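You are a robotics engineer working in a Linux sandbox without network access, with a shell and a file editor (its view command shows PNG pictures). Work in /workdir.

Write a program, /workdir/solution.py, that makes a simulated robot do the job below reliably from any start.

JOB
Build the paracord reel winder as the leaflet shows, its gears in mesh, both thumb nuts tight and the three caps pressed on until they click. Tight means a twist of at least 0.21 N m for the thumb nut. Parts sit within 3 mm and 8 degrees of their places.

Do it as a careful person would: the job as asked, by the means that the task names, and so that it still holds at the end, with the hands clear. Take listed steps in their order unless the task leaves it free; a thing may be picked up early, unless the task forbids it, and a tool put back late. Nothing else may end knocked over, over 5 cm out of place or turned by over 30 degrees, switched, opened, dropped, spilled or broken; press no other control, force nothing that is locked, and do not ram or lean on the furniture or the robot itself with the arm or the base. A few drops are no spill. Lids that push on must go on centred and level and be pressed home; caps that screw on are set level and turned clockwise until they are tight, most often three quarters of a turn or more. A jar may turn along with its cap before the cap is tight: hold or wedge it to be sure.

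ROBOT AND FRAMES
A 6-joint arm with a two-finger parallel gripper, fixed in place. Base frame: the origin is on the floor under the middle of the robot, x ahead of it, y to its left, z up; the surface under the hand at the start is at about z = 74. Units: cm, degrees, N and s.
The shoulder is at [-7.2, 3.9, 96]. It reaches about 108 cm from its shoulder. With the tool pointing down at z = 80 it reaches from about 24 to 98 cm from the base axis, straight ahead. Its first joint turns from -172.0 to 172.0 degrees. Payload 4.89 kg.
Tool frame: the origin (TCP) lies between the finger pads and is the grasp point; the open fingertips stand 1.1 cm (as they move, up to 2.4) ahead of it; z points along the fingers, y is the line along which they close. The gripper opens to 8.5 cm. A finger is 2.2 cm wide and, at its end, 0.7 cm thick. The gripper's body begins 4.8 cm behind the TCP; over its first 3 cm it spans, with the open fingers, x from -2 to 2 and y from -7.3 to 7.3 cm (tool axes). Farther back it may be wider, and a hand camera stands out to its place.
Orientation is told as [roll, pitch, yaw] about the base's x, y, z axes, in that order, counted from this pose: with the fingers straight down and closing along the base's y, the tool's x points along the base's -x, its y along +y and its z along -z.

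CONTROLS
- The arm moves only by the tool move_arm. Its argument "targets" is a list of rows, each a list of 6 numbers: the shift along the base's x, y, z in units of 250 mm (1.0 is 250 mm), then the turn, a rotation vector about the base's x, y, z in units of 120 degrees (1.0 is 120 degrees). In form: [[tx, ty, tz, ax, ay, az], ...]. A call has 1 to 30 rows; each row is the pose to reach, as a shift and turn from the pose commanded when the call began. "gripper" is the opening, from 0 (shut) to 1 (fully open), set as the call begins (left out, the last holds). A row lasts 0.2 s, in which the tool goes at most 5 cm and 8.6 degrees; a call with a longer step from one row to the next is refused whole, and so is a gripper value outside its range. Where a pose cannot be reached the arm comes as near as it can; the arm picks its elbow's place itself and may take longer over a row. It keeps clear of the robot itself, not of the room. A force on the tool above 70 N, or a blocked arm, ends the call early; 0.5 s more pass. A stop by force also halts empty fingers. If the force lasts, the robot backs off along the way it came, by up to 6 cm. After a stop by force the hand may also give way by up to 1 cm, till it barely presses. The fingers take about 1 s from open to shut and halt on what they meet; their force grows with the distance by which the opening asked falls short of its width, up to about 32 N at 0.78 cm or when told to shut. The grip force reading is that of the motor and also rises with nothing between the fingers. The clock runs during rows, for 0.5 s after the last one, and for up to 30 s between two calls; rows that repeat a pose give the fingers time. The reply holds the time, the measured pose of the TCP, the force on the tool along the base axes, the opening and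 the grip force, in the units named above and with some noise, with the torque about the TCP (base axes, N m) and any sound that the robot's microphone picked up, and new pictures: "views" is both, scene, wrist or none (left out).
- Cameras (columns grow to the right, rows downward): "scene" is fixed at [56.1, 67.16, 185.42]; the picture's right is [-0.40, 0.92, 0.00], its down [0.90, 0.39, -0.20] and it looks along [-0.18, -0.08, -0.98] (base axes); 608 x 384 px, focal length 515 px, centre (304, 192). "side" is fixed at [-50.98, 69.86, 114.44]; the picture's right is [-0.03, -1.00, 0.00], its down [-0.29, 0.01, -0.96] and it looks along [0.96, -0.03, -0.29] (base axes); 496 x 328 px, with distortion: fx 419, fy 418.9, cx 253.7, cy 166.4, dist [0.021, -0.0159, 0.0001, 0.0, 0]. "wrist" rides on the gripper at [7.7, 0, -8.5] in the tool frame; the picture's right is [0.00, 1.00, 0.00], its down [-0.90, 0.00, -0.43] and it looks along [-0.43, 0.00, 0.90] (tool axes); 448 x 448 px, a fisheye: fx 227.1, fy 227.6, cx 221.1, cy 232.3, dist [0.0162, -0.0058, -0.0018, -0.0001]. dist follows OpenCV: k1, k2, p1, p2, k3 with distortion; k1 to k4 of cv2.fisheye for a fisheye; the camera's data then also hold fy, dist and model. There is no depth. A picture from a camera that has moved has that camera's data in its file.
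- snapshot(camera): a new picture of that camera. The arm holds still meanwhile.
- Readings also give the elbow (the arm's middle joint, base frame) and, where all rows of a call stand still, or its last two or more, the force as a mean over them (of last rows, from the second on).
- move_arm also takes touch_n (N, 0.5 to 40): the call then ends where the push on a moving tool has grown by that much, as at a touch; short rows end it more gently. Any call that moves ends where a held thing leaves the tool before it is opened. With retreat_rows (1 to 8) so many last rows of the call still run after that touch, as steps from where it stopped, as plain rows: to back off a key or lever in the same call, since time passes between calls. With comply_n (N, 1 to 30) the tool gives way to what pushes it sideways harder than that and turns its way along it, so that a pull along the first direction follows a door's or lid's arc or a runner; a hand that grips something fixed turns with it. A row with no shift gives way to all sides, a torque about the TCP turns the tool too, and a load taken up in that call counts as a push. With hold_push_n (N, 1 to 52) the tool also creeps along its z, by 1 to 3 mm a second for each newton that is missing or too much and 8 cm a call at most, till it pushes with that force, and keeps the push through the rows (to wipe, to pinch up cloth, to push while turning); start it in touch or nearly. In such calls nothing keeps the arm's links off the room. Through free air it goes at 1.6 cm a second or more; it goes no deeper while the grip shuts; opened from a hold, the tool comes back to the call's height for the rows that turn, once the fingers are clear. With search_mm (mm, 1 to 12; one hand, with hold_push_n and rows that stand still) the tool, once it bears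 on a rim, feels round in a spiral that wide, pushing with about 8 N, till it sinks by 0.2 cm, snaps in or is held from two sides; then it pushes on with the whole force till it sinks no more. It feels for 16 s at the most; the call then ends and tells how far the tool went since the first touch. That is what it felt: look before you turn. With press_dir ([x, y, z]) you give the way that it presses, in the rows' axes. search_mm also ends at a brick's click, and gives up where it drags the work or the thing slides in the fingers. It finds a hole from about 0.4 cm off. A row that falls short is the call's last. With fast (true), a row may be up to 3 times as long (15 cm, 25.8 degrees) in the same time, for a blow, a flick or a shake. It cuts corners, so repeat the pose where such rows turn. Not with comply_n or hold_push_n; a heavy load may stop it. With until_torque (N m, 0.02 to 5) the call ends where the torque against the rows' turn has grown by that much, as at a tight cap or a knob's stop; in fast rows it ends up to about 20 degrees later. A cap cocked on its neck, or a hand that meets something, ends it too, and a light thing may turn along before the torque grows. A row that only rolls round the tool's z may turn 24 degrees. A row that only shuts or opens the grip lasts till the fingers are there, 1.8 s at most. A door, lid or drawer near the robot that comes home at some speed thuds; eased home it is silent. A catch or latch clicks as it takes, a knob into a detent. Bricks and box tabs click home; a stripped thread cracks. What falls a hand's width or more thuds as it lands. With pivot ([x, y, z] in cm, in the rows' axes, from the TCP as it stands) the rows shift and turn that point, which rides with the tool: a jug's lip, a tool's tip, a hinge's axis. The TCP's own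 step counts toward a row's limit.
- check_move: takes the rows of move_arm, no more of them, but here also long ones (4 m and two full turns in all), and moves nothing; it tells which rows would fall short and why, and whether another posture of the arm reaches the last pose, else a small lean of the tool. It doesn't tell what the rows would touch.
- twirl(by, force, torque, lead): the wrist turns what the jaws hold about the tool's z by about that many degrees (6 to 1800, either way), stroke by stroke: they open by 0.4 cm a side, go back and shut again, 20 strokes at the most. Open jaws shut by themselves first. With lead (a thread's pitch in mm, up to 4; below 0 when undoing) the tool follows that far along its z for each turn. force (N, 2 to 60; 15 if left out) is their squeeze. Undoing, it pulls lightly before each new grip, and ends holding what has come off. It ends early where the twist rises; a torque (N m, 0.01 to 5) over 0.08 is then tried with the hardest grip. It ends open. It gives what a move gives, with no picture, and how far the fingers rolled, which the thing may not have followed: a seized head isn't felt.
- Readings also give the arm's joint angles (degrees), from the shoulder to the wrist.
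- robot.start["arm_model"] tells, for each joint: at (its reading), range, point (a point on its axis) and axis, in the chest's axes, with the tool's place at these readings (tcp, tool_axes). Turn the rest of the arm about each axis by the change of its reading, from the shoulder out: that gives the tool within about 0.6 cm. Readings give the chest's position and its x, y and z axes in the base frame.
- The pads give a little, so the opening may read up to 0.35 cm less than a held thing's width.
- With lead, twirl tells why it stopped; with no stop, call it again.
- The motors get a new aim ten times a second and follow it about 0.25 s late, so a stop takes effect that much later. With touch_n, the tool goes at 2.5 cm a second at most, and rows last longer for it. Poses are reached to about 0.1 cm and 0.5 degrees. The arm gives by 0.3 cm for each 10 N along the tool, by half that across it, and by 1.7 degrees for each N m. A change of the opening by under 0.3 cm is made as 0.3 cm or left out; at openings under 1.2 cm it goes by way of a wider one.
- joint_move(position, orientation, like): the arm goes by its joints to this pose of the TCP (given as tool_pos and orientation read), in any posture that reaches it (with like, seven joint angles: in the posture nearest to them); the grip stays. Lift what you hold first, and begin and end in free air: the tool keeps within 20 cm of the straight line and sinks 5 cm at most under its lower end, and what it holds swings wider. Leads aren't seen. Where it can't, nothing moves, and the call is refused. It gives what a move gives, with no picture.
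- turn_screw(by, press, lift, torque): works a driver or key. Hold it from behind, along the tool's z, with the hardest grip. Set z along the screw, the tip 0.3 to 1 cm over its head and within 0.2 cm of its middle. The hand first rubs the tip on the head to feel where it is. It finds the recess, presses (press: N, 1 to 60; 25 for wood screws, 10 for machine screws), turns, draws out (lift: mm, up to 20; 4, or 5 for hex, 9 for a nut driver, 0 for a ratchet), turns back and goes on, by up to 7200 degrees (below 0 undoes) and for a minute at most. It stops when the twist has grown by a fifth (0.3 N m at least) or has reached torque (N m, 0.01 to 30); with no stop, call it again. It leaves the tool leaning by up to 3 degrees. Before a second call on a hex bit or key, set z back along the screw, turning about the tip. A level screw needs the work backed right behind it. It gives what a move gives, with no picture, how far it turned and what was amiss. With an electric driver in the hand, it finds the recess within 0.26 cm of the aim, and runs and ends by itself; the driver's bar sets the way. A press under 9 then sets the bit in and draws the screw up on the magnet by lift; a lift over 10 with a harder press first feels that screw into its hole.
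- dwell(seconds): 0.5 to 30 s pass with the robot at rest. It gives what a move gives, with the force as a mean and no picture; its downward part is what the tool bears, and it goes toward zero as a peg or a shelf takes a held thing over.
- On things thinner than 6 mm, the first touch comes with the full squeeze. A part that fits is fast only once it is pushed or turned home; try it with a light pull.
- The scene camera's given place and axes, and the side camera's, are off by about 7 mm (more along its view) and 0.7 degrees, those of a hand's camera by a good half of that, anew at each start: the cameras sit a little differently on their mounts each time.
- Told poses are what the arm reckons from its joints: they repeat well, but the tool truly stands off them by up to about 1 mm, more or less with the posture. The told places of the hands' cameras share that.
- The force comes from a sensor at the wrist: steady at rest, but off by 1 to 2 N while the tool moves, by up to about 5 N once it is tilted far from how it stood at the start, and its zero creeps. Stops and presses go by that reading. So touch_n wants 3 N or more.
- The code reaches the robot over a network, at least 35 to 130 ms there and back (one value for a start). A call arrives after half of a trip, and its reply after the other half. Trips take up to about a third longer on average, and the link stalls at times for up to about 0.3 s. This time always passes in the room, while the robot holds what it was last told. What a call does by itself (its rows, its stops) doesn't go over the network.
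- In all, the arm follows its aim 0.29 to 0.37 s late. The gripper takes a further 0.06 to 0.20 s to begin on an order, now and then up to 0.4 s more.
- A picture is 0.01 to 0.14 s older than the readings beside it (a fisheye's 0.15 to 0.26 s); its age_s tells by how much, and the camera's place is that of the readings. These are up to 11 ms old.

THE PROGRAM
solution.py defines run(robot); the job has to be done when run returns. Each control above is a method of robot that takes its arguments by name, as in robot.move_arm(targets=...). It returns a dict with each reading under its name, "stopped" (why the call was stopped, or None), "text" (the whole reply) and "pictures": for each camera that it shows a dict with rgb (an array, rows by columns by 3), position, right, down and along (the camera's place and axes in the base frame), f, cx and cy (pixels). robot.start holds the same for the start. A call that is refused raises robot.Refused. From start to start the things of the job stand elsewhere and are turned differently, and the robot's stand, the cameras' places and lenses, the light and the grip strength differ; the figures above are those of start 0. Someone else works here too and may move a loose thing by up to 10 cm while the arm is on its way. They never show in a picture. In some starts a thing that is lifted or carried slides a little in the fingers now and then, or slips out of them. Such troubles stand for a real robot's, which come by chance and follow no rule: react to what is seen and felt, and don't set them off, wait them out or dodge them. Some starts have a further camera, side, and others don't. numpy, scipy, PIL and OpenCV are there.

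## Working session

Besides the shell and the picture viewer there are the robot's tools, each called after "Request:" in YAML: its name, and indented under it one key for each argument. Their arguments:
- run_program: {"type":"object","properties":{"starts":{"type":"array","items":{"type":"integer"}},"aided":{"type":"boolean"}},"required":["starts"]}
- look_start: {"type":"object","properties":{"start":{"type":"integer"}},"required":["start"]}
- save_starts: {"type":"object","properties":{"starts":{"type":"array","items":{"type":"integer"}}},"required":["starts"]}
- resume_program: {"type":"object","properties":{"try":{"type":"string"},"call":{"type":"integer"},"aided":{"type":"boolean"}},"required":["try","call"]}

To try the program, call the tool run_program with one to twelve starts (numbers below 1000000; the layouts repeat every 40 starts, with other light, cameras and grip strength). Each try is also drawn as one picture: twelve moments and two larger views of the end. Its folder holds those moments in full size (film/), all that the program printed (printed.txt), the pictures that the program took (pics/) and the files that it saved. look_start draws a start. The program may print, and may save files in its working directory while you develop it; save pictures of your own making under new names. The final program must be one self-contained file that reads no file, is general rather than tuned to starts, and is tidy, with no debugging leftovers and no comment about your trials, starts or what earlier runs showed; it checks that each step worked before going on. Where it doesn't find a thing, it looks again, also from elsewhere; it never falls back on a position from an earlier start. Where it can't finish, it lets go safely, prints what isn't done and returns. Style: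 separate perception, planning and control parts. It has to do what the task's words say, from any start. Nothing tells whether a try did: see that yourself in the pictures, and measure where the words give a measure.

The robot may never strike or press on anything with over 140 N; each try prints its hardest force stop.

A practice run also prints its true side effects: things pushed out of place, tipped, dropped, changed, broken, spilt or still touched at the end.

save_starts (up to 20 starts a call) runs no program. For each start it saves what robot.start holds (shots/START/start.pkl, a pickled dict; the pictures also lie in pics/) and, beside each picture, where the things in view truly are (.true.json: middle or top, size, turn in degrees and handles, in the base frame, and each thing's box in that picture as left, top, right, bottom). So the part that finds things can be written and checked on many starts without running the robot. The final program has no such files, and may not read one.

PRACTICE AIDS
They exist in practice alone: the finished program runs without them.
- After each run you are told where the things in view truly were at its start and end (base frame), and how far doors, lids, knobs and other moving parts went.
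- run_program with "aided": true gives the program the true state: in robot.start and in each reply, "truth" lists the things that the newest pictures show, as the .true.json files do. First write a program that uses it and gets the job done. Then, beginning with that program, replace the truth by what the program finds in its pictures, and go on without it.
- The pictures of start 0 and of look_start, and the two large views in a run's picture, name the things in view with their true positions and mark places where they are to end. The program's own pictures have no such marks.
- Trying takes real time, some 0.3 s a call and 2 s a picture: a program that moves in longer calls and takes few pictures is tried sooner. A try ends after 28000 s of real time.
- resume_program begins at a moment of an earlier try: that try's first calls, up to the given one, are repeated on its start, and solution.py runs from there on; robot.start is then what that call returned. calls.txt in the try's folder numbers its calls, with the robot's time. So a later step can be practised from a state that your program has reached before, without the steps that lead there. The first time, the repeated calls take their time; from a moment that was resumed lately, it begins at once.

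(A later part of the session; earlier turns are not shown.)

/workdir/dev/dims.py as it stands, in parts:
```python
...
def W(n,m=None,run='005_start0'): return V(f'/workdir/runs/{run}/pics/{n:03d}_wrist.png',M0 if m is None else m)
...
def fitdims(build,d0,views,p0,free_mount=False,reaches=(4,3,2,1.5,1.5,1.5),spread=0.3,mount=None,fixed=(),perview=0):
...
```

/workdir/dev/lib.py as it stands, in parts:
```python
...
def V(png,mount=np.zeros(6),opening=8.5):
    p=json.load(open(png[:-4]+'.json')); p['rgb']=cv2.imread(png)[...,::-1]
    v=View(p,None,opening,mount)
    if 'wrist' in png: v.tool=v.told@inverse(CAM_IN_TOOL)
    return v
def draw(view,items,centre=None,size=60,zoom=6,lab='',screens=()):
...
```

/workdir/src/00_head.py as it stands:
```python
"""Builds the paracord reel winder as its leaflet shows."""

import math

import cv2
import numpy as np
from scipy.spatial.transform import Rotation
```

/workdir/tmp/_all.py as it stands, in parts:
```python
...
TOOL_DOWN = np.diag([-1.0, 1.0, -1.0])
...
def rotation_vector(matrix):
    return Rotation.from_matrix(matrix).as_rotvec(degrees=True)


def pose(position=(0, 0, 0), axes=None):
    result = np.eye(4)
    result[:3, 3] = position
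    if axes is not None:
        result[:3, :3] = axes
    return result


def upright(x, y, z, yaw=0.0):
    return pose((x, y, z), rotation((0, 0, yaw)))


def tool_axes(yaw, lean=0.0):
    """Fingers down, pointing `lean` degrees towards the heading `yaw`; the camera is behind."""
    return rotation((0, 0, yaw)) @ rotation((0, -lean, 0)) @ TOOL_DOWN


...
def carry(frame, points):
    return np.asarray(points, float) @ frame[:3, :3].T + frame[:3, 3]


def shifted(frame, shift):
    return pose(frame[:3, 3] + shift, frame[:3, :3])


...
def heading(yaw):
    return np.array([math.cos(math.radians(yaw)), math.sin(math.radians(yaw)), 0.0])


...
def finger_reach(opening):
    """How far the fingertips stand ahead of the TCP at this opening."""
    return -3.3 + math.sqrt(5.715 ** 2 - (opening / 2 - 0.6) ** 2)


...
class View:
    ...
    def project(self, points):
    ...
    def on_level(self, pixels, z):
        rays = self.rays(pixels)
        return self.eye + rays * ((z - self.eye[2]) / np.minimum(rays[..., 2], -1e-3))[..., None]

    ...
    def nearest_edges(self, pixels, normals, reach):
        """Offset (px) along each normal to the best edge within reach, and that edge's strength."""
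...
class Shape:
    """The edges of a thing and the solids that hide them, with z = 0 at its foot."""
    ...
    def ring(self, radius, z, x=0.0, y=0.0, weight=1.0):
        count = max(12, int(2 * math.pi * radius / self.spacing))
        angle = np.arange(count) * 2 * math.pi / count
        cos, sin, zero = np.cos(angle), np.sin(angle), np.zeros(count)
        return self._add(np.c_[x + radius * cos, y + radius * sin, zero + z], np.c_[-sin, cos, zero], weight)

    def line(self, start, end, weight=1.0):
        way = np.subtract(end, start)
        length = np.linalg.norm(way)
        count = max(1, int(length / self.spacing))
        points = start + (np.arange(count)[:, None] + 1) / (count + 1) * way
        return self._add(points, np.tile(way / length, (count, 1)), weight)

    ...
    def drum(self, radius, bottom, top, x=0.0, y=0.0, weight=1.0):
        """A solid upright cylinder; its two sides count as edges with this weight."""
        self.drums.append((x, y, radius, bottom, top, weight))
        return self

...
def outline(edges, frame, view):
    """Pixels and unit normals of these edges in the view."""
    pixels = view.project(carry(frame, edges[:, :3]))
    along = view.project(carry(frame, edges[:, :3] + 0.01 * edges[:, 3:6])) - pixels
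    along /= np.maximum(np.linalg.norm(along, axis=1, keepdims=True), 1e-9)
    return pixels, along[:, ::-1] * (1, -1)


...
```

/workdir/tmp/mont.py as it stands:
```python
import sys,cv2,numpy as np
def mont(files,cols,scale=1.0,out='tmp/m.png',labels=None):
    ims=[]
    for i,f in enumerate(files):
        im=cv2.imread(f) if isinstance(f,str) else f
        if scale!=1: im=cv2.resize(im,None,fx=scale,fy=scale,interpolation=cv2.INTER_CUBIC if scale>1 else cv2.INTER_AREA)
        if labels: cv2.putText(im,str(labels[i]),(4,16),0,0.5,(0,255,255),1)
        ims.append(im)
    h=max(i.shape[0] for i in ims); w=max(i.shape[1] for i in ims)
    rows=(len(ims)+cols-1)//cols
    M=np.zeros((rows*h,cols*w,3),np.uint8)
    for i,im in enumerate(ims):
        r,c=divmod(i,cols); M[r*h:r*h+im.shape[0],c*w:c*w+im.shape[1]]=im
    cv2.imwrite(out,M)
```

View /workdir/tmp/m.png

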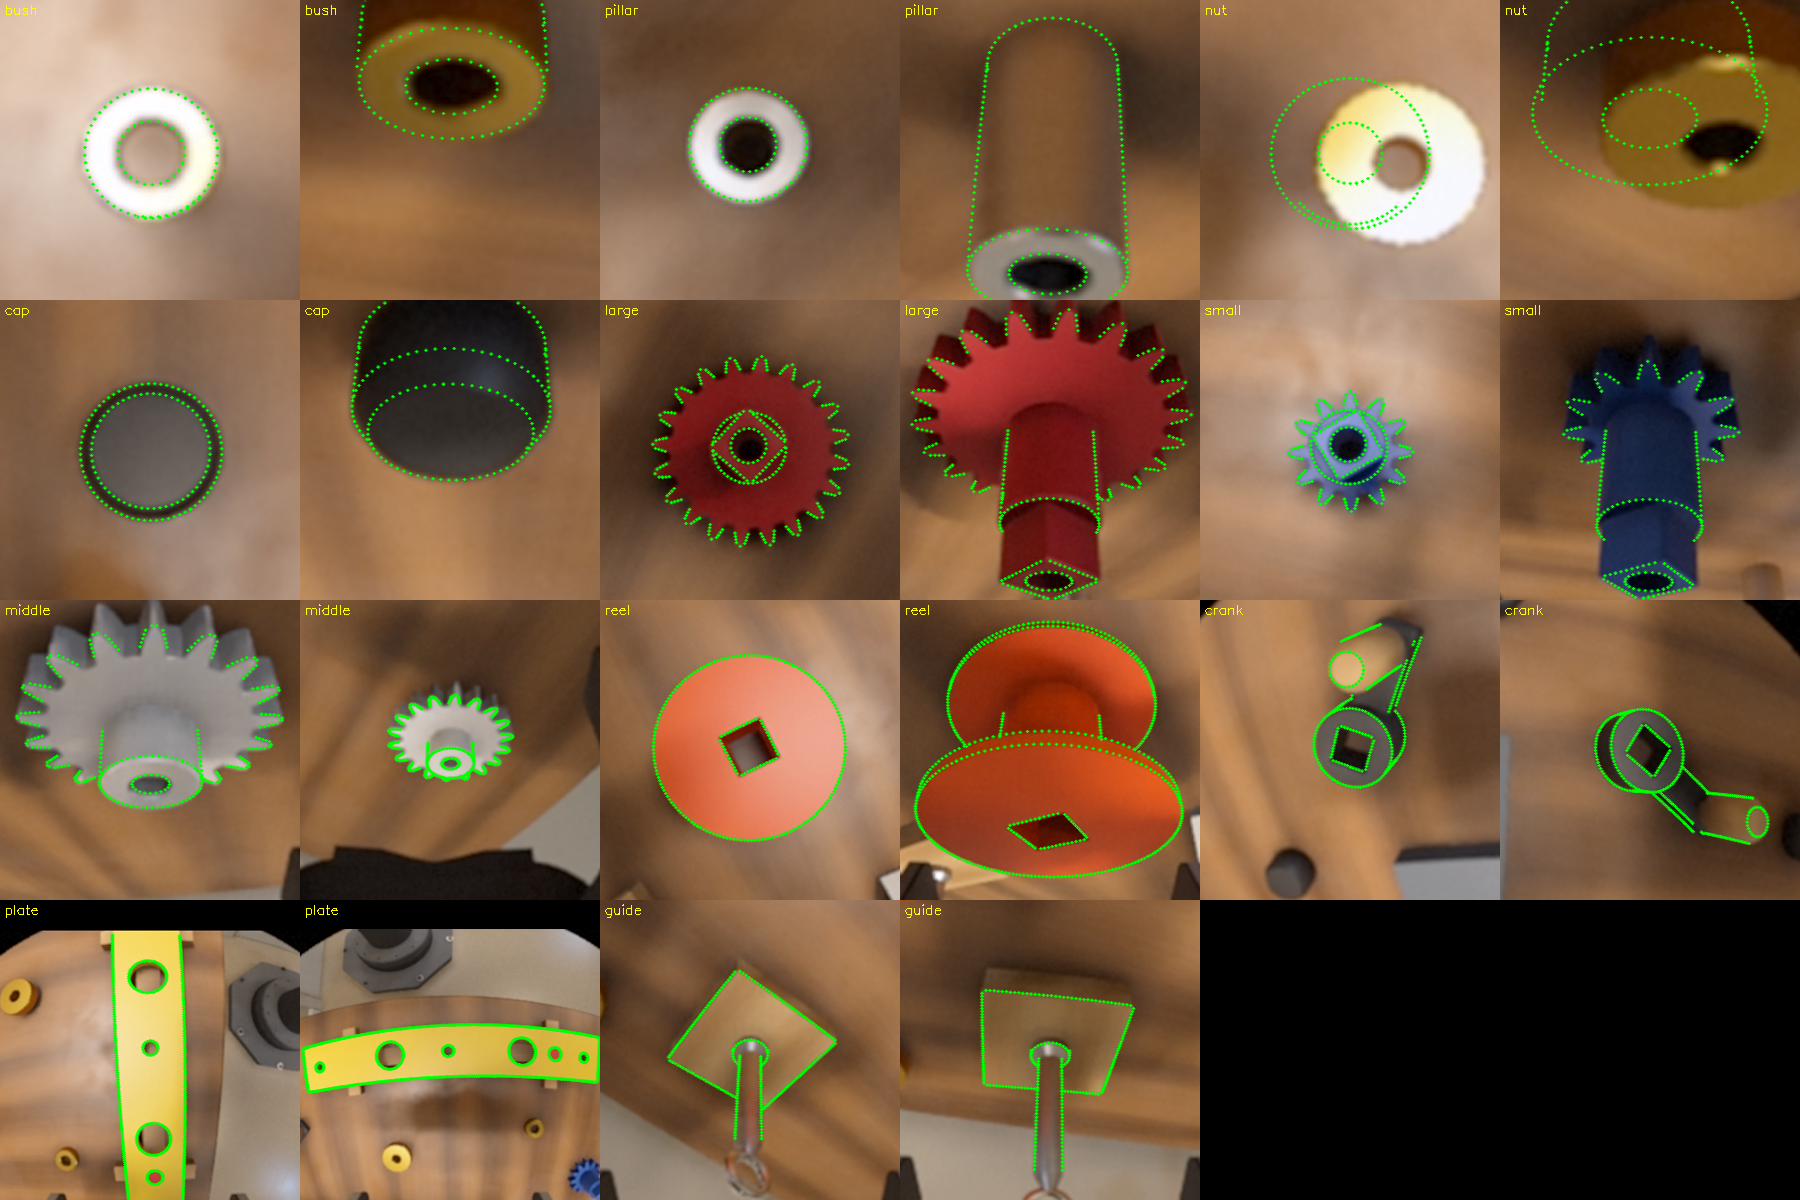

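```bash
cd /workdir/dev; cat > dims3.py <<'E'
from dims import *
M1=np.array([0.226,0.477,0.43,-0.081,0.108,-0.068])
ims=[]
def tube(R,Rt,r,h): return Shape(0.1001).ring(Rt,h).ring(r,h).ring(R,0).drum(R,0,h-0.05)
vs=[W(n,M1) for n in (84,87,4,13,16)]
c=vs[0].on_level(np.array([238.,111.5]),75.1); print(c)
(s,fr),_=fitdims(tube,dict(R=1.35,Rt=1.33,r=0.42,h=1.1),vs,[c[0],c[1],74,0],mount=M1,perview=0.05,fixed=('z',))
for v in vs[:2]: ims.append(draw(v,[(s,fr)],fr[:3,3]+[0,0,1],45,150/45*1.5))
from scipy.optimize import least_squares
def pads(half,tip,x0=0,y0=0,w=1.1,L=3.75,th=0.7):
    s=Shape(0.1001)
    for sg in (-1,1):
        y=y0+sg*half
        s.line((x0+w,y,tip),(x0-w,y,tip)).line((x0-w,y,tip),(x0-w,y,tip-2.5)).line((x0+w,y,tip),(x0+w,y+sg*th,tip)).line((x0+w,y,tip),(x0+w,y,tip-2.5)).line((x0+w,y+sg*th,tip),(x0+w,y+sg*th,tip-0.9))
    return s
for n,w in zip(range(110,116),(8.53,6.43,4.25,2.52,1.73,0.88)):
    v=W(n,M1); tool=v.tool; v.tool=None
    p=np.array([w/2,finger_reach(w),0,0,1.1,0.7])
    def mk(p): return pads(p[0],p[1],p[2],p[3],w=p[4],th=p[5]).edges
    for reach in (5,3,2,1.5,1.5):
        e=mk(p); px,nr=outline(e,tool,v); o,st=v.nearest_edges(px,nr,reach); q=px+o[:,None]*nr; wt=np.clip((st-0.8)/3,0,1)
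        def f(x):
            e2=mk(x)
            if len(e2)!=len(e): return np.ones(len(e)+3)*100
            return np.r_[wt*np.sum((v.project(carry(tool,e2[:,:3]))-q)*nr,1),(x[4]-1.1)*1000,(x[5]-0.7)*1000,x[2]*1]
        r=least_squares(f,p,loss='cauchy',f_scale=0.4*reach/1.5); p=r.x
    print(w,finger_reach(w),p,np.median(abs(r.fun)))
    s=Shape(); s.edges=mk(p)
    ims.append(draw(v,[(s,tool)],tool[:3,3],112,2))
mont(ims,4,1,'/workdir/tmp/m.png')
E
time python3 dims3.py
```

```text
[30.435 55.814 75.1  ]
{'R': (1.323, 0.009), 'Rt': (1.353, 0.005), 'r': (0.407, 0.007), 'h': (1.326, 0.017)} pose [30.381 55.773 74.     0.   ] mount [ 0.226  0.477  0.43  -0.081  0.108 -0.068] rms 0.333
[[ 0.027 -0.05   0.013  0.011  0.   ]
 [ 0.018 -0.002  0.012  0.027 -0.055]]
8.53 1.0850883685508563 [ 4.422  1.456 -0.245  0.018  1.1    0.7  ] 0.12288874810912437
6.43 1.7816335956068308 [ 3.343  2.171 -0.236  0.011  1.1    0.7  ] 0.07335281641997676
4.25 2.207776320803161 [ 2.28   2.956 -0.491  0.003  1.1    0.7  ] 0.20763850616650023
2.52 2.376761841049878 [ 1.399  3.201 -0.648 -0.001  1.1    0.7  ] 0.1904241977139044
1.73 2.408852774419744 [ 0.971  3.326 -0.711 -0.001  1.1    0.7  ] 0.16135818534563484
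0.88 2.4127598409175235 [ 0.53   3.611 -0.877  0.003  1.1    0.7  ] 0.20165306274029124
real	0m2.303s
user	0m2.321s
sys	0m0.155s
```

View /workdir/tmp/m.png

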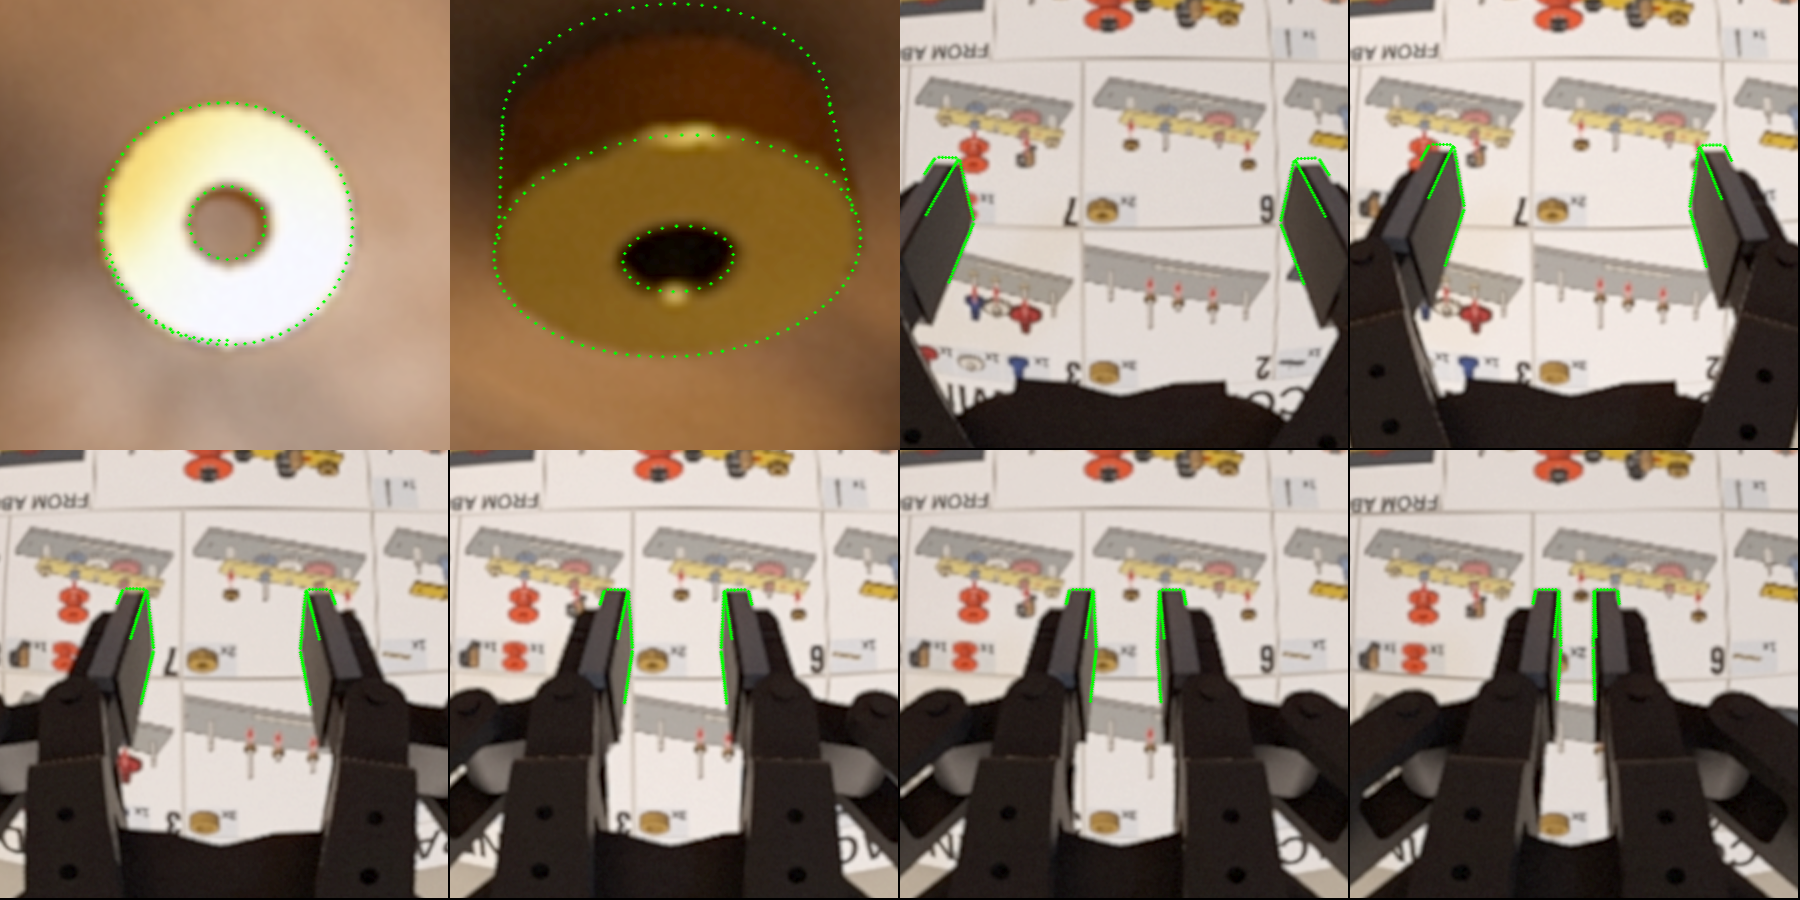

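```bash
cd /workdir
cat > dev/exlib.py <<'E'
np.set_printoptions(precision=3,suppress=True,linewidth=200)
MOUNT0=np.array([0.226,0.477,0.43,-0.081,0.108,-0.068])
class A:
    def __init__(s,robot): s.r=robot; s.take(robot.start)
    def take(s,r):
        s.last=r; s.tool=pose(r['tool_pos'],Rotation.from_euler('xyz',r['orientation'],degrees=True).as_matrix()@TOOL_DOWN); return r
    def by(s,d,w=(0,0,0),step=4.5,rstep=8,hold=1,**k):
        d=np.array(d,float); w=np.array(w,float)
        n=max(1,int(np.ceil(np.linalg.norm(d)/step)),int(np.ceil(np.linalg.norm(w)/rstep)))
        if n+hold>30:
            r=s.by(d/2,w/2,step,rstep,hold,**{a:b for a,b in k.items() if a!='views'})
            return r if r['stopped'] else s.by(d/2,w/2,step,rstep,hold,**k)
        rows=[[float(x) for x in np.r_[d*(i+1)/n/25,w*(i+1)/n/120]] for i in range(n)]
        return s.take(s.r.move_arm(targets=rows+[rows[-1]]*hold,**k))
    def to(s,T,**k):
        return s.by(T[:3,3]-s.tool[:3,3],rotation_vector(T[:3,:3]@s.tool[:3,:3].T),**k)
    def exact(s,T,**k):
        s.to(T); return s.to(T,**k)
    def over(s,T,z=92,**k):
        if s.tool[2,3]<z-1: s.by([0,0,z-s.tool[2,3]])
        s.to(shifted(T,[0,0,z-T[2,3]]),**k)
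    def show(s,tag=''):
        r=s.last; print(tag,r['time_s'],r['tool_pos'],r['orientation'],'F',r.get('mean force',r['force']),'T',r['wrist_torque'],'w',r['grip_width'],r['grip_force'],r['stopped'],{k:v for k,v in r.items() if k not in KNOWN},flush=True)
KNOWN={'stopped','text','time_s','tool_pos','orientation','force','mean force','wrist_torque','grip_width','grip_force','joint angles','elbow','chest position','chest axes','pictures','truth','arm_model',"joints allow a turn about the tool's z of"}
def TT(x,y,z,yaw,lean=0): return pose((x,y,z),tool_axes(yaw,lean))
BASE=upright(41.901,59.898,74,-45.044)
PX=[-12.95,-7.365,-1.585,2.973,9.444]; PH=[6.75,8.15,6.8,10.85,6.75]
def pin(i): return carry(BASE,[PX[i],0,PH[i]])
E
cat > dev/ex3.py <<'E'
def run(robot):
    a=A(robot)
    T=TT(42,48,85,45); a.over(T); a.to(T); a.show('to')
    for i in range(3):
        r=a.take(robot.snapshot(camera='wrist')); p=r['pictures']['wrist']; a.show('snap'); print(p['position'],p['along'],p['right'],p['age_s'])
    for i in range(3): a.to(T); a.show('again')
    for i in range(4): a.by([0.02,0,0]); a.show('+.02')
    for i in range(3): a.by([0,0,0],[0,0,0.2]); a.show('+.2deg')
    T=TT(27,64,77.5,135); a.over(T); 
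    for g in (1,0.73,0.47,0.32,0.21):
        a.to(T,gripper=g,hold=4); a.show('pre'); a.by([0,0,-3],step=0.15,touch_n=3); a.show('touch')
        a.take(robot.dwell(seconds=0.5)); a.show('dwell')
    print(a.last['text'])
    T=TT(19.458,62.766,76.55,45); a.over(T,z=82,gripper=0.45); a.exact(shifted(T,[0,0,2])); a.by([0,0,-2],step=1,views='wrist'); a.show('at bush')
    a.by([0,0,0],gripper=0,views='wrist'); a.show('shut')
    a.by([0,0,14],views='wrist'); a.show('up')
    P=pin(2); T=TT(P[0],P[1],P[2]+2.55+0.4,45); a.over(T,z=90)
    for dx in (0.3,0.2,0.15,0.1,0.05,0,-0.05,-0.1,-0.15,-0.2):
        a.exact(shifted(T,heading(45)*dx),views='wrist' if dx==0 else 'none'); a.show(f'above {dx}')
        a.by([0,0,-1.3],step=0.1,touch_n=3); a.show('   down'); a.take(robot.dwell(seconds=0.5)); a.show('   dwell')
        a.by([0,0,T[2,3]-a.tool[2,3]])
    a.exact(T); a.by([0,0,-6.5],step=0.4,touch_n=4,views='wrist'); a.show('down')
    a.by([0,0,0],gripper=0.4); a.by([0,0,12],views='wrist')
E
cat src/00_head.py src/1*.py src/20*.py dev/exlib.py dev/ex3.py > solution.py
```

```text
(no output)
```

Request:
run_program:
  starts: [0]

```text
start 0: the program crashed; ended at 4 s after 3 calls; force stops 0; side effects: none; picture: runs/006_start0/film.png
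truly, at the start (base frame, cm): winder base middle [41.9, 59.9, 79.4], turned -45.0 degrees; shaft bush middle [19.5, 62.8, 74.4], turned -129.0 degrees; large gear middle [22.3, 80.9, 76.3], turned 123.0 degrees; shaft bush middle [34.0, 84.8, 74.4], turned 54.0 degrees; middle gear middle [25.9, 96.1, 75.2], turned -149.0 degrees; shaft bush middle [15.1, 92.2, 74.4], turned 92.0 degrees; small gear middle [18.1, 71.4, 76.3], turned 90.0 degrees; pillar middle [7.2, 72.3, 75.7], turned 28.0 degrees; pillar middle [30.8, 77.6, 75.7], turned -57.0 degrees; bridge plate middle [20.3, 52.8, 75.6], turned -43.0 degrees; crank middle [44.5, 41.8, 76.0], turned 15.0 degrees; winder reel middle [63.1, 43.4, 76.0], turned 136.0 degrees; cord guide middle [74.5, 40.7, 78.9], turned -38.0 degrees; shaft cap middle [54.0, 42.2, 74.7], turned 172.0 degrees; shaft cap middle [63.6, 30.5, 74.7], turned 118.0 degrees; shaft cap middle [37.8, 36.6, 74.7], turned -146.0 degrees
truly, at the end (base frame, cm): winder base middle [41.9, 59.9, 79.4], turned -45.0 degrees; shaft bush middle [19.5, 62.8, 74.4], turned -129.0 degrees; large gear middle [22.3, 80.9, 76.3], turned 123.0 degrees; shaft bush middle [34.0, 84.8, 74.4], turned 54.0 degrees; middle gear middle [25.9, 96.1, 75.2], turned -149.0 degrees; shaft bush middle [15.1, 92.2, 74.4], turned 92.0 degrees; small gear middle [18.1, 71.4, 76.3], turned 90.0 degrees; pillar middle [7.2, 72.3, 75.7], turned 28.0 degrees; pillar middle [30.8, 77.6, 75.7], turned -57.0 degrees; bridge plate middle [20.3, 52.8, 75.6], turned -43.0 degrees; crank middle [44.5, 41.8, 76.0], turned 15.0 degrees; winder reel middle [63.1, 43.4, 76.0], turned 136.0 degrees; cord guide middle [74.5, 40.7, 78.9], turned -38.0 degrees; shaft cap middle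 [54.0, 42.2, 74.7], turned 172.0 degrees; shaft cap middle [63.6, 30.5, 74.7], turned 118.0 degrees; shaft cap middle [37.8, 36.6, 74.7], turned -146.0 degrees
to 4.0 [41.92, 47.98, 85.1] [0.0, 0.0, 45.0] F [0.7, 0.0, 0.0] T [-0.01, 0.1, 0.0] w 8.53 0.0 None {}
Traceback (most recent call last):
  File "solution.py", line 387, in run
    r=a.take(robot.snapshot(camera='wrist')); p=r['pictures']['wrist']; a.show('snap'); print(p['position'],p['along'],p['right'],p['age_s'])
  File "solution.py", line 360, in take
    s.last=r; s.tool=pose(r['tool_pos'],Rotation.from_euler('xyz',r['orientation'],degrees=True).as_matrix()@TOOL_DOWN); return r
                          ~^^^^^^^^^^^^
KeyError: 'tool_pos'
```

```bash
cd /workdir; cat runs/006_start0/printed.txt | cut -c1-230
```

```text
to 4.0 [41.92, 47.98, 85.1] [0.0, 0.0, 45.0] F [0.7, 0.0, 0.0] T [-0.01, 0.1, 0.0] w 8.53 0.0 None {}
Traceback (most recent call last):
  File "solution.py", line 387, in run
    r=a.take(robot.snapshot(camera='wrist')); p=r['pictures']['wrist']; a.show('snap'); print(p['position'],p['along'],p['right'],p['age_s'])
  File "solution.py", line 360, in take
    s.last=r; s.tool=pose(r['tool_pos'],Rotation.from_euler('xyz',r['orientation'],degrees=True).as_matrix()@TOOL_DOWN); return r
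                          ~^^^^^^^^^^^^
KeyError: 'tool_pos'
```

```bash
cd /workdir; sed -i "s/r=a.take(robot.snapshot(camera='wrist')); p=/r=robot.snapshot(camera='wrist'); print(r.keys(),r['text']); p=/" dev/ex3.py; cat src/00_head.py src/1*.py src/20*.py dev/exlib.py dev/ex3.py > solution.py
```

```text
(no output)
```

Request:
run_program:
  starts: [0]

```text
start 0: the program ran to its end; ended at 132 s after 95 calls; force stops 0; side effects: none; picture: runs/007_start0/film.png
truly, at the start (base frame, cm): winder base middle [41.9, 59.9, 79.4], turned -45.0 degrees; shaft bush middle [19.5, 62.8, 74.4], turned -129.0 degrees; large gear middle [22.3, 80.9, 76.3], turned 123.0 degrees; shaft bush middle [34.0, 84.8, 74.4], turned 54.0 degrees; middle gear middle [25.9, 96.1, 75.2], turned -149.0 degrees; shaft bush middle [15.1, 92.2, 74.4], turned 92.0 degrees; small gear middle [18.1, 71.4, 76.3], turned 90.0 degrees; pillar middle [7.2, 72.3, 75.7], turned 28.0 degrees; pillar middle [30.8, 77.6, 75.7], turned -57.0 degrees; bridge plate middle [20.3, 52.8, 75.6], turned -43.0 degrees; crank middle [44.5, 41.8, 76.0], turned 15.0 degrees; winder reel middle [63.1, 43.4, 76.0], turned 136.0 degrees; cord guide middle [74.5, 40.7, 78.9], turned -38.0 degrees; shaft cap middle [54.0, 42.2, 74.7], turned 172.0 degrees; shaft cap middle [63.6, 30.5, 74.7], turned 118.0 degrees; shaft cap middle [37.8, 36.6, 74.7], turned -146.0 degrees
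truly, at the end (base frame, cm): winder base middle [41.9, 59.9, 79.4], turned -45.0 degrees; shaft bush middle [40.8, 61.0, 75.8], turned -121.0 degrees; large gear middle [22.3, 80.9, 76.3], turned 123.0 degrees; shaft bush middle [34.0, 84.8, 74.4], turned 54.0 degrees; middle gear middle [25.9, 96.1, 75.2], turned -149.0 degrees; shaft bush middle [15.1, 92.2, 74.4], turned 92.0 degrees; small gear middle [18.1, 71.4, 76.3], turned 90.0 degrees; pillar middle [7.2, 72.3, 75.7], turned 28.0 degrees; pillar middle [30.8, 77.6, 75.7], turned -57.0 degrees; bridge plate middle [20.3, 52.8, 75.6], turned -43.0 degrees; crank middle [44.5, 41.8, 76.0], turned 15.0 degrees; winder reel middle [63.1, 43.4, 76.0], turned 136.0 degrees; cord guide middle [74.5, 40.7, 78.9], turned -38.0 degrees; shaft cap middle [54.0, 42.2, 74.7], turned 172.0 degrees; shaft cap middle [63.6, 30.5, 74.7], turned 118.0 degrees; shaft cap middle [37.8, 36.6, 74.7], turned -146.0 degrees
n the row's line, as far along as the tool got"}
   dwell 104.9 [40.77, 61.03, 83.16] [-0.2, 0.0, 44.6] F [1.1, 0.46, -0.01] T [-0.05, 0.11, 0.02] w 1.8 31.8 None {}
above -0.1 108.2 [40.67, 60.95, 83.78] [0.3, -0.2, 45.1] F [0.6, 0.1, -1.0] T [-0.01, 0.08, -0.02] w 1.8 32.1 None {}
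   down 110.2 [40.73, 60.99, 83.25] [0.3, -0.2, 45.1] F [1.7, 0.4, 0.3] T [-0.04, 0.08, -0.01] w 1.8 32.3 stopped in row 8: the force on the tool changed by as much as was asked; the commanded pose now lies on the row's line, as far along as the tool got {'stopped in row 8': "the force on the tool changed by as much as was asked; the commanded pose now lies on the row's line, as far along as the tool got"}
   dwell 111.3 [40.72, 61.0, 83.26] [0.3, -0.2, 45.1] F [1.57, 0.48, 0.08] T [-0.06, 0.13, -0.01] w 1.8 32.1 None {}
above -0.15 114.6 [40.6, 60.95, 83.81] [-0.2, 0.0, 45.1] F [-0.2, 1.0, -0.5] T [-0.13, -0.02, 0.0] w 1.8 31.3 None {}
   down 116.8 [40.63, 60.98, 83.32] [-0.2, 0.0, 45.1] F [1.0, 1.1, 0.4] T [-0.08, 0.04, 0.01] w 1.8 31.8 stopped in row 8: the force on the tool changed by as much as was asked; the commanded pose now lies on the row's line, as far along as the tool got {'stopped in row 8': "the force on the tool changed by as much as was asked; the commanded pose now lies on the row's line, as far along as the tool got"}
   dwell 117.8 [40.62, 60.98, 83.33] [-0.2, 0.0, 45.1] F [1.03, 0.83, 0.01] T [-0.11, 0.06, 0.0] w 1.8 32.0 None {}
above -0.2 121.1 [40.67, 60.88, 83.72] [0.3, 0.2, 45.1] F [1.2, -0.1, -0.7] T [0.01, 0.16, -0.01] w 1.8 31.5 None {}
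   down 123.2 [40.73, 60.9, 83.31] [0.3, 0.2, 45.1] F [0.7, 0.6, -0.1] T [-0.03, -0.02, 0.0] w 1.8 31.7 stopped in row 7: the force on the tool changed by as much as was asked; the commanded pose now lies on the row's line, as far along as the tool got {'stopped in row 7': "the force on the tool changed by as much as was asked; the commanded pose now lies on the row's line, as far along as the tool got"}
   dwell 124.2 [40.73, 60.9, 83.31] [0.3, 0.2, 45.1] F [0.75, 0.66, -0.09] T [-0.05, 0.05, 0.01] w 1.8 31.9 None {}
down 129.3 [40.78, 61.04, 82.27] [0.1, -0.2, 45.1] F [1.4, 0.2, -1.0] T [0.03, 0.09, 0.0] w 1.8 31.5 stopped in row 6: the force on the tool changed by as much as was asked; the commanded pose now lies on the row's line, as far along as the tool got {'stopped in row 6': "the force on the tool changed by as much as was asked; the commanded pose now lies on the row's line, as far along as the tool got"}
```

```bash
cd /workdir; cat runs/007_start0/printed.txt | cut -c1-200
```

```text
to 4.1 [42.0, 48.08, 85.09] [-0.2, 0.4, 45.3] F [0.6, 0.2, 0.1] T [-0.03, 0.07, 0.0] w 8.53 0.1 None {}
dict_keys(['stopped', 'text', 'taken', 'pictures']) taken
snap 4.1 [42.0, 48.08, 85.09] [-0.2, 0.4, 45.3] F [0.6, 0.2, 0.1] T [-0.03, 0.07, 0.0] w 8.53 0.1 None {}
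[36.64 42.68 93.54] [ 0.301  0.299 -0.906] [-0.711  0.703 -0.004] 0.203
dict_keys(['stopped', 'text', 'taken', 'pictures']) taken
snap 4.1 [42.0, 48.08, 85.09] [-0.2, 0.4, 45.3] F [0.6, 0.2, 0.1] T [-0.03, 0.07, 0.0] w 8.53 0.1 None {}
[36.64 42.68 93.54] [ 0.301  0.299 -0.906] [-0.711  0.703 -0.004] 0.216
dict_keys(['stopped', 'text', 'taken', 'pictures']) taken
snap 4.1 [42.0, 48.08, 85.09] [-0.2, 0.4, 45.3] F [0.6, 0.2, 0.1] T [-0.03, 0.07, 0.0] w 8.53 0.1 None {}
[36.64 42.68 93.54] [ 0.301  0.299 -0.906] [-0.711  0.703 -0.004] 0.219
again 5.5 [41.95, 47.99, 84.96] [0.1, -0.3, 44.8] F [0.6, -0.3, 0.6] T [0.04, 0.08, 0.0] w 8.53 0.0 None {}
again 6.6 [41.94, 47.99, 84.95] [0.0, -0.3, 44.8] F [0.5, 0.3, 0.4] T [-0.05, 0.06, 0.0] w 8.53 0.1 None {}
again 7.7 [42.04, 48.03, 85.08] [-0.2, 0.4, 45.3] F [0.4, -0.1, 0.0] T [0.01, 0.06, -0.01] w 8.53 0.0 None {}
+.02 8.8 [42.04, 48.03, 85.08] [-0.2, 0.4, 45.3] F [0.3, -0.2, -0.1] T [0.02, 0.04, 0.0] w 8.53 0.1 None {}
+.02 9.9 [42.04, 48.03, 85.08] [-0.2, 0.4, 45.3] F [0.4, 0.1, -0.4] T [-0.02, 0.07, -0.01] w 8.53 0.1 None {}
+.02 11.0 [42.18, 47.97, 85.06] [-0.2, 0.4, 45.3] F [0.1, -0.1, 0.4] T [0.02, 0.03, -0.02] w 8.53 0.1 None {}
+.02 12.1 [42.18, 47.97, 85.06] [-0.2, 0.4, 45.3] F [0.2, -0.2, 0.3] T [0.02, 0.04, -0.02] w 8.53 0.1 None {}
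+.2deg 13.2 [42.18, 47.97, 85.06] [-0.2, 0.4, 45.3] F [0.0, -0.2, 0.0] T [0.02, 0.0, -0.02] w 8.53 0.2 None {}
+.2deg 14.3 [42.18, 47.97, 85.06] [-0.2, 0.4, 45.3] F [-0.2, 0.3, 0.4] T [-0.04, -0.03, -0.01] w 8.53 0.1 None {}
+.2deg 15.4 [42.18, 47.97, 85.06] [-0.2, 0.4, 45.8] F [0.4, -0.1, 0.4] T [0.01, 0.06, -0.02] w 8.53 0.0 None {}
pre 22.2 [27.03, 64.04, 77.58] [0.1, 0.1, 134.9] F [0.24, 0.6, -0.04] T [-0.08, 0.0, 0.0] w 8.53 0.1 None {}
touch 23.8 [27.03, 64.03, 77.15] [0.0, 0.1, 134.9] F [-0.2, -0.3, -0.1] T [0.02, 0.0, 0.01] w 8.53 0.1 stopped in row 5: the force on the tool changed by as much as was asked; the commanded pose now l
dwell 24.9 [27.03, 64.03, 77.16] [0.1, 0.1, 134.9] F [-0.33, -0.25, 0.33] T [0.0, 0.01, 0.01] w 8.53 0.0 None {}
pre 26.6 [26.94, 63.99, 77.44] [0.1, 0.1, 135.4] F [0.86, -0.09, -0.46] T [0.03, 0.12, -0.01] w 6.19 0.1 None {}
touch 28.1 [26.93, 63.99, 77.2] [0.0, 0.1, 135.4] F [0.1, 0.0, 0.0] T [-0.02, 0.04, 0.01] w 6.19 0.0 stopped in row 5: the force on the tool changed by as much as was asked; the commanded pose now lie
dwell 29.1 [26.93, 63.99, 77.21] [0.1, 0.1, 135.4] F [0.03, 0.25, 0.45] T [-0.05, 0.02, 0.0] w 6.19 0.0 None {}
pre 30.8 [27.03, 63.95, 77.48] [-0.1, -0.3, 134.9] F [0.25, 0.22, -0.2] T [0.02, 0.08, 0.0] w 4.01 0.1 None {}
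touch 32.6 [27.03, 63.95, 76.99] [-0.2, -0.3, 134.9] F [0.3, 0.0, 0.4] T [0.01, 0.06, 0.01] w 4.01 0.0 stopped in row 6: the force on the tool changed by as much as was asked; the commanded pose now l
dwell 33.9 [27.03, 63.95, 76.99] [-0.1, -0.3, 134.9] F [0.25, -0.07, 0.08] T [0.02, 0.05, 0.0] w 4.01 0.0 None {}
pre 35.6 [27.0, 64.04, 77.5] [0.0, 0.1, 134.9] F [0.42, 0.03, -0.47] T [0.02, 0.11, 0.0] w 2.72 0.0 None {}
touch 38.1 [27.02, 64.06, 76.34] [0.1, 0.1, 134.9] F [0.5, 0.0, 0.6] T [0.01, 0.07, 0.0] w 2.72 0.0 stopped in row 10: the force on the tool changed by as much as was asked; the commanded pose now lie
dwell 39.2 [27.02, 64.06, 76.34] [0.0, 0.1, 134.9] F [0.58, -0.07, 0.19] T [-0.02, 0.12, 0.0] w 2.72 0.0 None {}
pre 40.9 [27.03, 64.04, 77.52] [0.0, 0.1, 134.9] F [0.33, 0.23, -1.33] T [0.02, 0.05, -0.02] w 1.8 0.1 None {}
touch 43.4 [27.01, 64.03, 76.38] [0.1, 0.1, 134.9] F [0.3, 0.0, 0.7] T [-0.01, 0.08, 0.0] w 1.8 0.0 stopped in row 9: the force on the tool changed by as much as was asked; the commanded pose now lies
dwell 44.5 [27.02, 64.04, 76.38] [0.0, 0.1, 134.9] F [0.46, 0.03, 0.53] T [-0.06, 0.1, 0.02] w 1.8 0.1 None {}
time_s: 44.5
tool_pos: [27.02, 64.04, 76.38]
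orientation: [0.0, 0.1, 134.9]
force: [0.7, 0.4, 0.3]
mean force: [0.46, 0.03, 0.53]
wrist_torque: [-0.06, 0.1, 0.02]
grip_width: 1.8
grip_force: 0.1
joint angles: [60.4, 41.2, 0.0, 93.0, 134.2, 90.1, -74.5]
elbow: [19.19, 24.7, 127.99]
chest position: [0.0, 0.01, 96.01]
chest axes: [[1.0, 0.0, 0.0], [0.0, 1.0, 0.0], [0.0, 0.0, 1.0]]
at bush 52.5 [19.53, 62.79, 76.48] [-0.3, -0.2, 45.0] F [0.6, -0.1, 0.1] T [0.02, 0.08, 0.01] w 3.81 0.2 None {}
shut 54.2 [19.53, 62.79, 76.48] [-0.2, -0.2, 45.0] F [0.49, 0.06, 0.06] T [0.0, 0.07, 0.0] w 1.8 32.0 None {}
up 56.0 [19.51, 62.74, 90.51] [-0.3, -0.2, 45.0] F [0.4, 0.3, -0.4] T [-0.04, 0.05, -0.01] w 1.8 31.8 None {}
above 0.3 60.2 [41.03, 61.25, 83.74] [-0.2, 0.1, 45.1] F [0.6, -0.4, 0.5] T [0.07, 0.09, 0.0] w 1.8 32.1 None {}
   down 62.2 [41.05, 61.27, 83.38] [-0.2, 0.1, 45.1] F [0.2, 0.5, 0.6] T [-0.07, 0.01, 0.0] w 1.8 32.3 stopped in row 7: the force on the tool changed by as much as was asked; the commanded pose now l
   dwell 63.3 [41.05, 61.27, 83.38] [-0.2, 0.1, 45.1] F [0.44, 0.2, 0.52] T [-0.01, 0.06, 0.0] w 1.8 31.3 None {}
above 0.2 66.6 [40.9, 61.2, 83.68] [-0.2, 0.1, 44.6] F [0.4, 0.4, -0.2] T [-0.04, 0.05, 0.0] w 1.8 31.9 None {}
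   down 68.7 [40.88, 61.19, 83.25] [-0.2, 0.1, 44.6] F [0.2, -0.1, 0.1] T [-0.05, 0.03, 0.0] w 1.8 32.4 stopped in row 8: the force on the tool changed by as much as was asked; the commanded pose now 
   dwell 69.7 [40.88, 61.2, 83.26] [-0.2, 0.1, 44.6] F [0.28, 0.04, 0.18] T [-0.06, 0.08, 0.0] w 1.8 31.7 None {}
above 0.15 73.0 [40.88, 61.2, 83.68] [0.3, -0.1, 45.1] F [0.5, 0.1, -0.8] T [-0.01, 0.06, -0.01] w 1.8 32.1 None {}
   down 75.0 [40.84, 61.14, 83.23] [0.3, 0.0, 45.1] F [0.4, 0.1, -0.4] T [-0.06, 0.07, -0.01] w 1.8 31.7 stopped in row 7: the force on the tool changed by as much as was asked; the commanded pose now
   dwell 76.1 [40.85, 61.15, 83.24] [0.3, -0.1, 45.1] F [0.27, -0.15, -0.2] T [-0.05, 0.02, 0.01] w 1.8 31.7 None {}
above 0.1 79.4 [40.85, 61.15, 83.74] [0.3, -0.1, 45.1] F [0.7, 0.3, -0.3] T [-0.04, 0.09, -0.01] w 1.8 32.0 None {}
   down 81.4 [40.84, 61.16, 83.23] [0.3, 0.0, 45.1] F [0.3, 0.0, 0.3] T [-0.06, 0.04, 0.01] w 1.8 32.0 stopped in row 7: the force on the tool changed by as much as was asked; the commanded pose now l
   dwell 82.5 [40.85, 61.17, 83.24] [0.3, -0.1, 45.1] F [0.34, 0.21, -0.03] T [-0.11, 0.08, 0.0] w 1.8 32.1 None {}
above 0.05 85.8 [40.77, 61.02, 83.71] [-0.2, 0.1, 45.1] F [0.4, -0.1, -0.5] T [0.01, 0.06, -0.01] w 1.8 31.3 None {}
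   down 89.3 [40.8, 61.02, 82.39] [-0.2, 0.1, 45.1] F [0.7, 0.3, -0.1] T [-0.01, 0.06, -0.01] w 1.8 31.1 None {}
   dwell 90.3 [40.8, 61.02, 82.4] [-0.2, 0.1, 45.1] F [0.78, 0.38, -0.11] T [-0.08, 0.07, 0.0] w 1.8 31.2 None {}
above 0 93.7 [40.8, 61.06, 83.75] [0.3, -0.1, 45.1] F [0.4, -0.5, -0.5] T [0.09, 0.06, 0.0] w 1.8 32.0 None {}
   down 97.2 [40.83, 61.05, 82.47] [0.3, -0.1, 45.1] F [0.9, 0.2, -0.1] T [-0.03, 0.13, 0.02] w 1.8 31.9 None {}
   dwell 98.2 [40.83, 61.06, 82.48] [0.3, -0.1, 45.1] F [0.92, 0.46, 0.2] T [-0.11, 0.1, 0.01] w 1.8 32.3 None {}
above -0.05 101.5 [40.74, 61.02, 83.81] [-0.2, 0.0, 44.6] F [1.1, 0.1, -1.3] T [-0.03, 0.15, -0.01] w 1.8 31.4 None {}
   down 103.8 [40.79, 61.03, 83.12] [-0.2, 0.0, 44.6] F [1.1, 0.5, -0.5] T [-0.01, 0.0, 0.01] w 1.8 31.2 stopped in row 8: the force on the tool changed by as much as was asked; the commanded pose now
   dwell 104.9 [40.77, 61.03, 83.16] [-0.2, 0.0, 44.6] F [1.1, 0.46, -0.01] T [-0.05, 0.11, 0.02] w 1.8 31.8 None {}
above -0.1 108.2 [40.67, 60.95, 83.78] [0.3, -0.2, 45.1] F [0.6, 0.1, -1.0] T [-0.01, 0.08, -0.02] w 1.8 32.1 None {}
   down 110.2 [40.73, 60.99, 83.25] [0.3, -0.2, 45.1] F [1.7, 0.4, 0.3] T [-0.04, 0.08, -0.01] w 1.8 32.3 stopped in row 8: the force on the tool changed by as much as was asked; the commanded pose no
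   dwell 111.3 [40.72, 61.0, 83.26] [0.3, -0.2, 45.1] F [1.57, 0.48, 0.08] T [-0.06, 0.13, -0.01] w 1.8 32.1 None {}
above -0.15 114.6 [40.6, 60.95, 83.81] [-0.2, 0.0, 45.1] F [-0.2, 1.0, -0.5] T [-0.13, -0.02, 0.0] w 1.8 31.3 None {}
   down 116.8 [40.63, 60.98, 83.32] [-0.2, 0.0, 45.1] F [1.0, 1.1, 0.4] T [-0.08, 0.04, 0.01] w 1.8 31.8 stopped in row 8: the force on the tool changed by as much as was asked; the commanded pose now
   dwell 117.8 [40.62, 60.98, 83.33] [-0.2, 0.0, 45.1] F [1.03, 0.83, 0.01] T [-0.11, 0.06, 0.0] w 1.8 32.0 None {}
above -0.2 121.1 [40.67, 60.88, 83.72] [0.3, 0.2, 45.1] F [1.2, -0.1, -0.7] T [0.01, 0.16, -0.01] w 1.8 31.5 None {}
   down 123.2 [40.73, 60.9, 83.31] [0.3, 0.2, 45.1] F [0.7, 0.6, -0.1] T [-0.03, -0.02, 0.0] w 1.8 31.7 stopped in row 7: the force on the tool changed by as much as was asked; the commanded pose now 
   dwell 124.2 [40.73, 60.9, 83.31] [0.3, 0.2, 45.1] F [0.75, 0.66, -0.09] T [-0.05, 0.05, 0.01] w 1.8 31.9 None {}
down 129.3 [40.78, 61.04, 82.27] [0.1, -0.2, 45.1] F [1.4, 0.2, -1.0] T [0.03, 0.09, 0.0] w 1.8 31.5 stopped in row 6: the force on the tool changed by as much as was asked; the commanded pose now lie
```

```bash
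cd /workdir; cat > dev/ex4.py <<'E'
def run(robot):
    a=A(robot)
    T=TT(42,48,85,45); a.over(T); a.to(T); a.by([0,0,0]); a.show('to')
    def sweep(d,w,n):
        p0=a.tool.copy(); out=[]
        for i in range(n):
            a.by(d,w,hold=0); out.append(np.r_[a.tool[:3,3]-p0[:3,3],rotation_vector(a.tool[:3,:3]@p0[:3,:3].T)])
        print(d,w); 
        for k,row in enumerate(np.array(out).T): print('  ',' '.join(('%3d'%round(100*v) if k<3 else '%3d'%round(10*v)) for v in row))
    sweep([.025,0,0],[0,0,0],24); sweep([-.025,0,0],[0,0,0],12); sweep([0,.025,0],[0,0,0],20); sweep([0,0,.025],[0,0,0],12); sweep([0,0,0],[.125,0,0],12); sweep([0,0,0],[0,0,.125],10); sweep([0,0,-.5],[0,0,0],10)
    T=TT(19.458,62.766,76.55,45); a.over(T,z=82,gripper=0.45); a.exact(shifted(T,[0,0,2])); a.by([0,0,-2],step=1); a.show('at bush')
    a.by([0,0,0],gripper=0,views='wrist'); a.show('shut')
    a.by([0,0,14]); a.show('up')
    P=pin(2); T=TT(P[0],P[1],P[2]+2.55+0.3,45); a.over(T,z=90)
    for dx in (0.15,0.3):
        for mode in range(4):
            a.exact(shifted(T,heading(45+90*mode)*dx)); a.show(f'above {dx} {mode}')
            if mode==0: a.by([0,0,-1.3],step=0.1,touch_n=12)
            if mode==1: a.by([0,0,-1.0],step=0.1,comply_n=1.5)
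            if mode==2: a.by([0,0,0],hold=10,hold_push_n=6,search_mm=3)
            if mode==3: a.by([0,0,0],hold=10,hold_push_n=8,comply_n=1.5)
            a.show('   down')
            a.by([0,0,T[2,3]-a.tool[2,3]],views='wrist')
    a.exact(T); a.by([0,0,0],hold=10,hold_push_n=6,search_mm=3); a.show('down'); print(a.last['text'])
    a.by([0,0,0],gripper=0.4); a.by([0,0,12],views='wrist')
E
sed -i "s/r\['stopped'\],{k:v for k,v in r.items() if k not in KNOWN}/(r['stopped'] or '')[:60],{k:v for k,v in r.items() if k not in KNOWN and not k.startswith('stopped in')} or ''/" dev/exlib.py
cat src/00_head.py src/1*.py src/20*.py dev/exlib.py dev/ex4.py > solution.py
```

```text
(no output)
```

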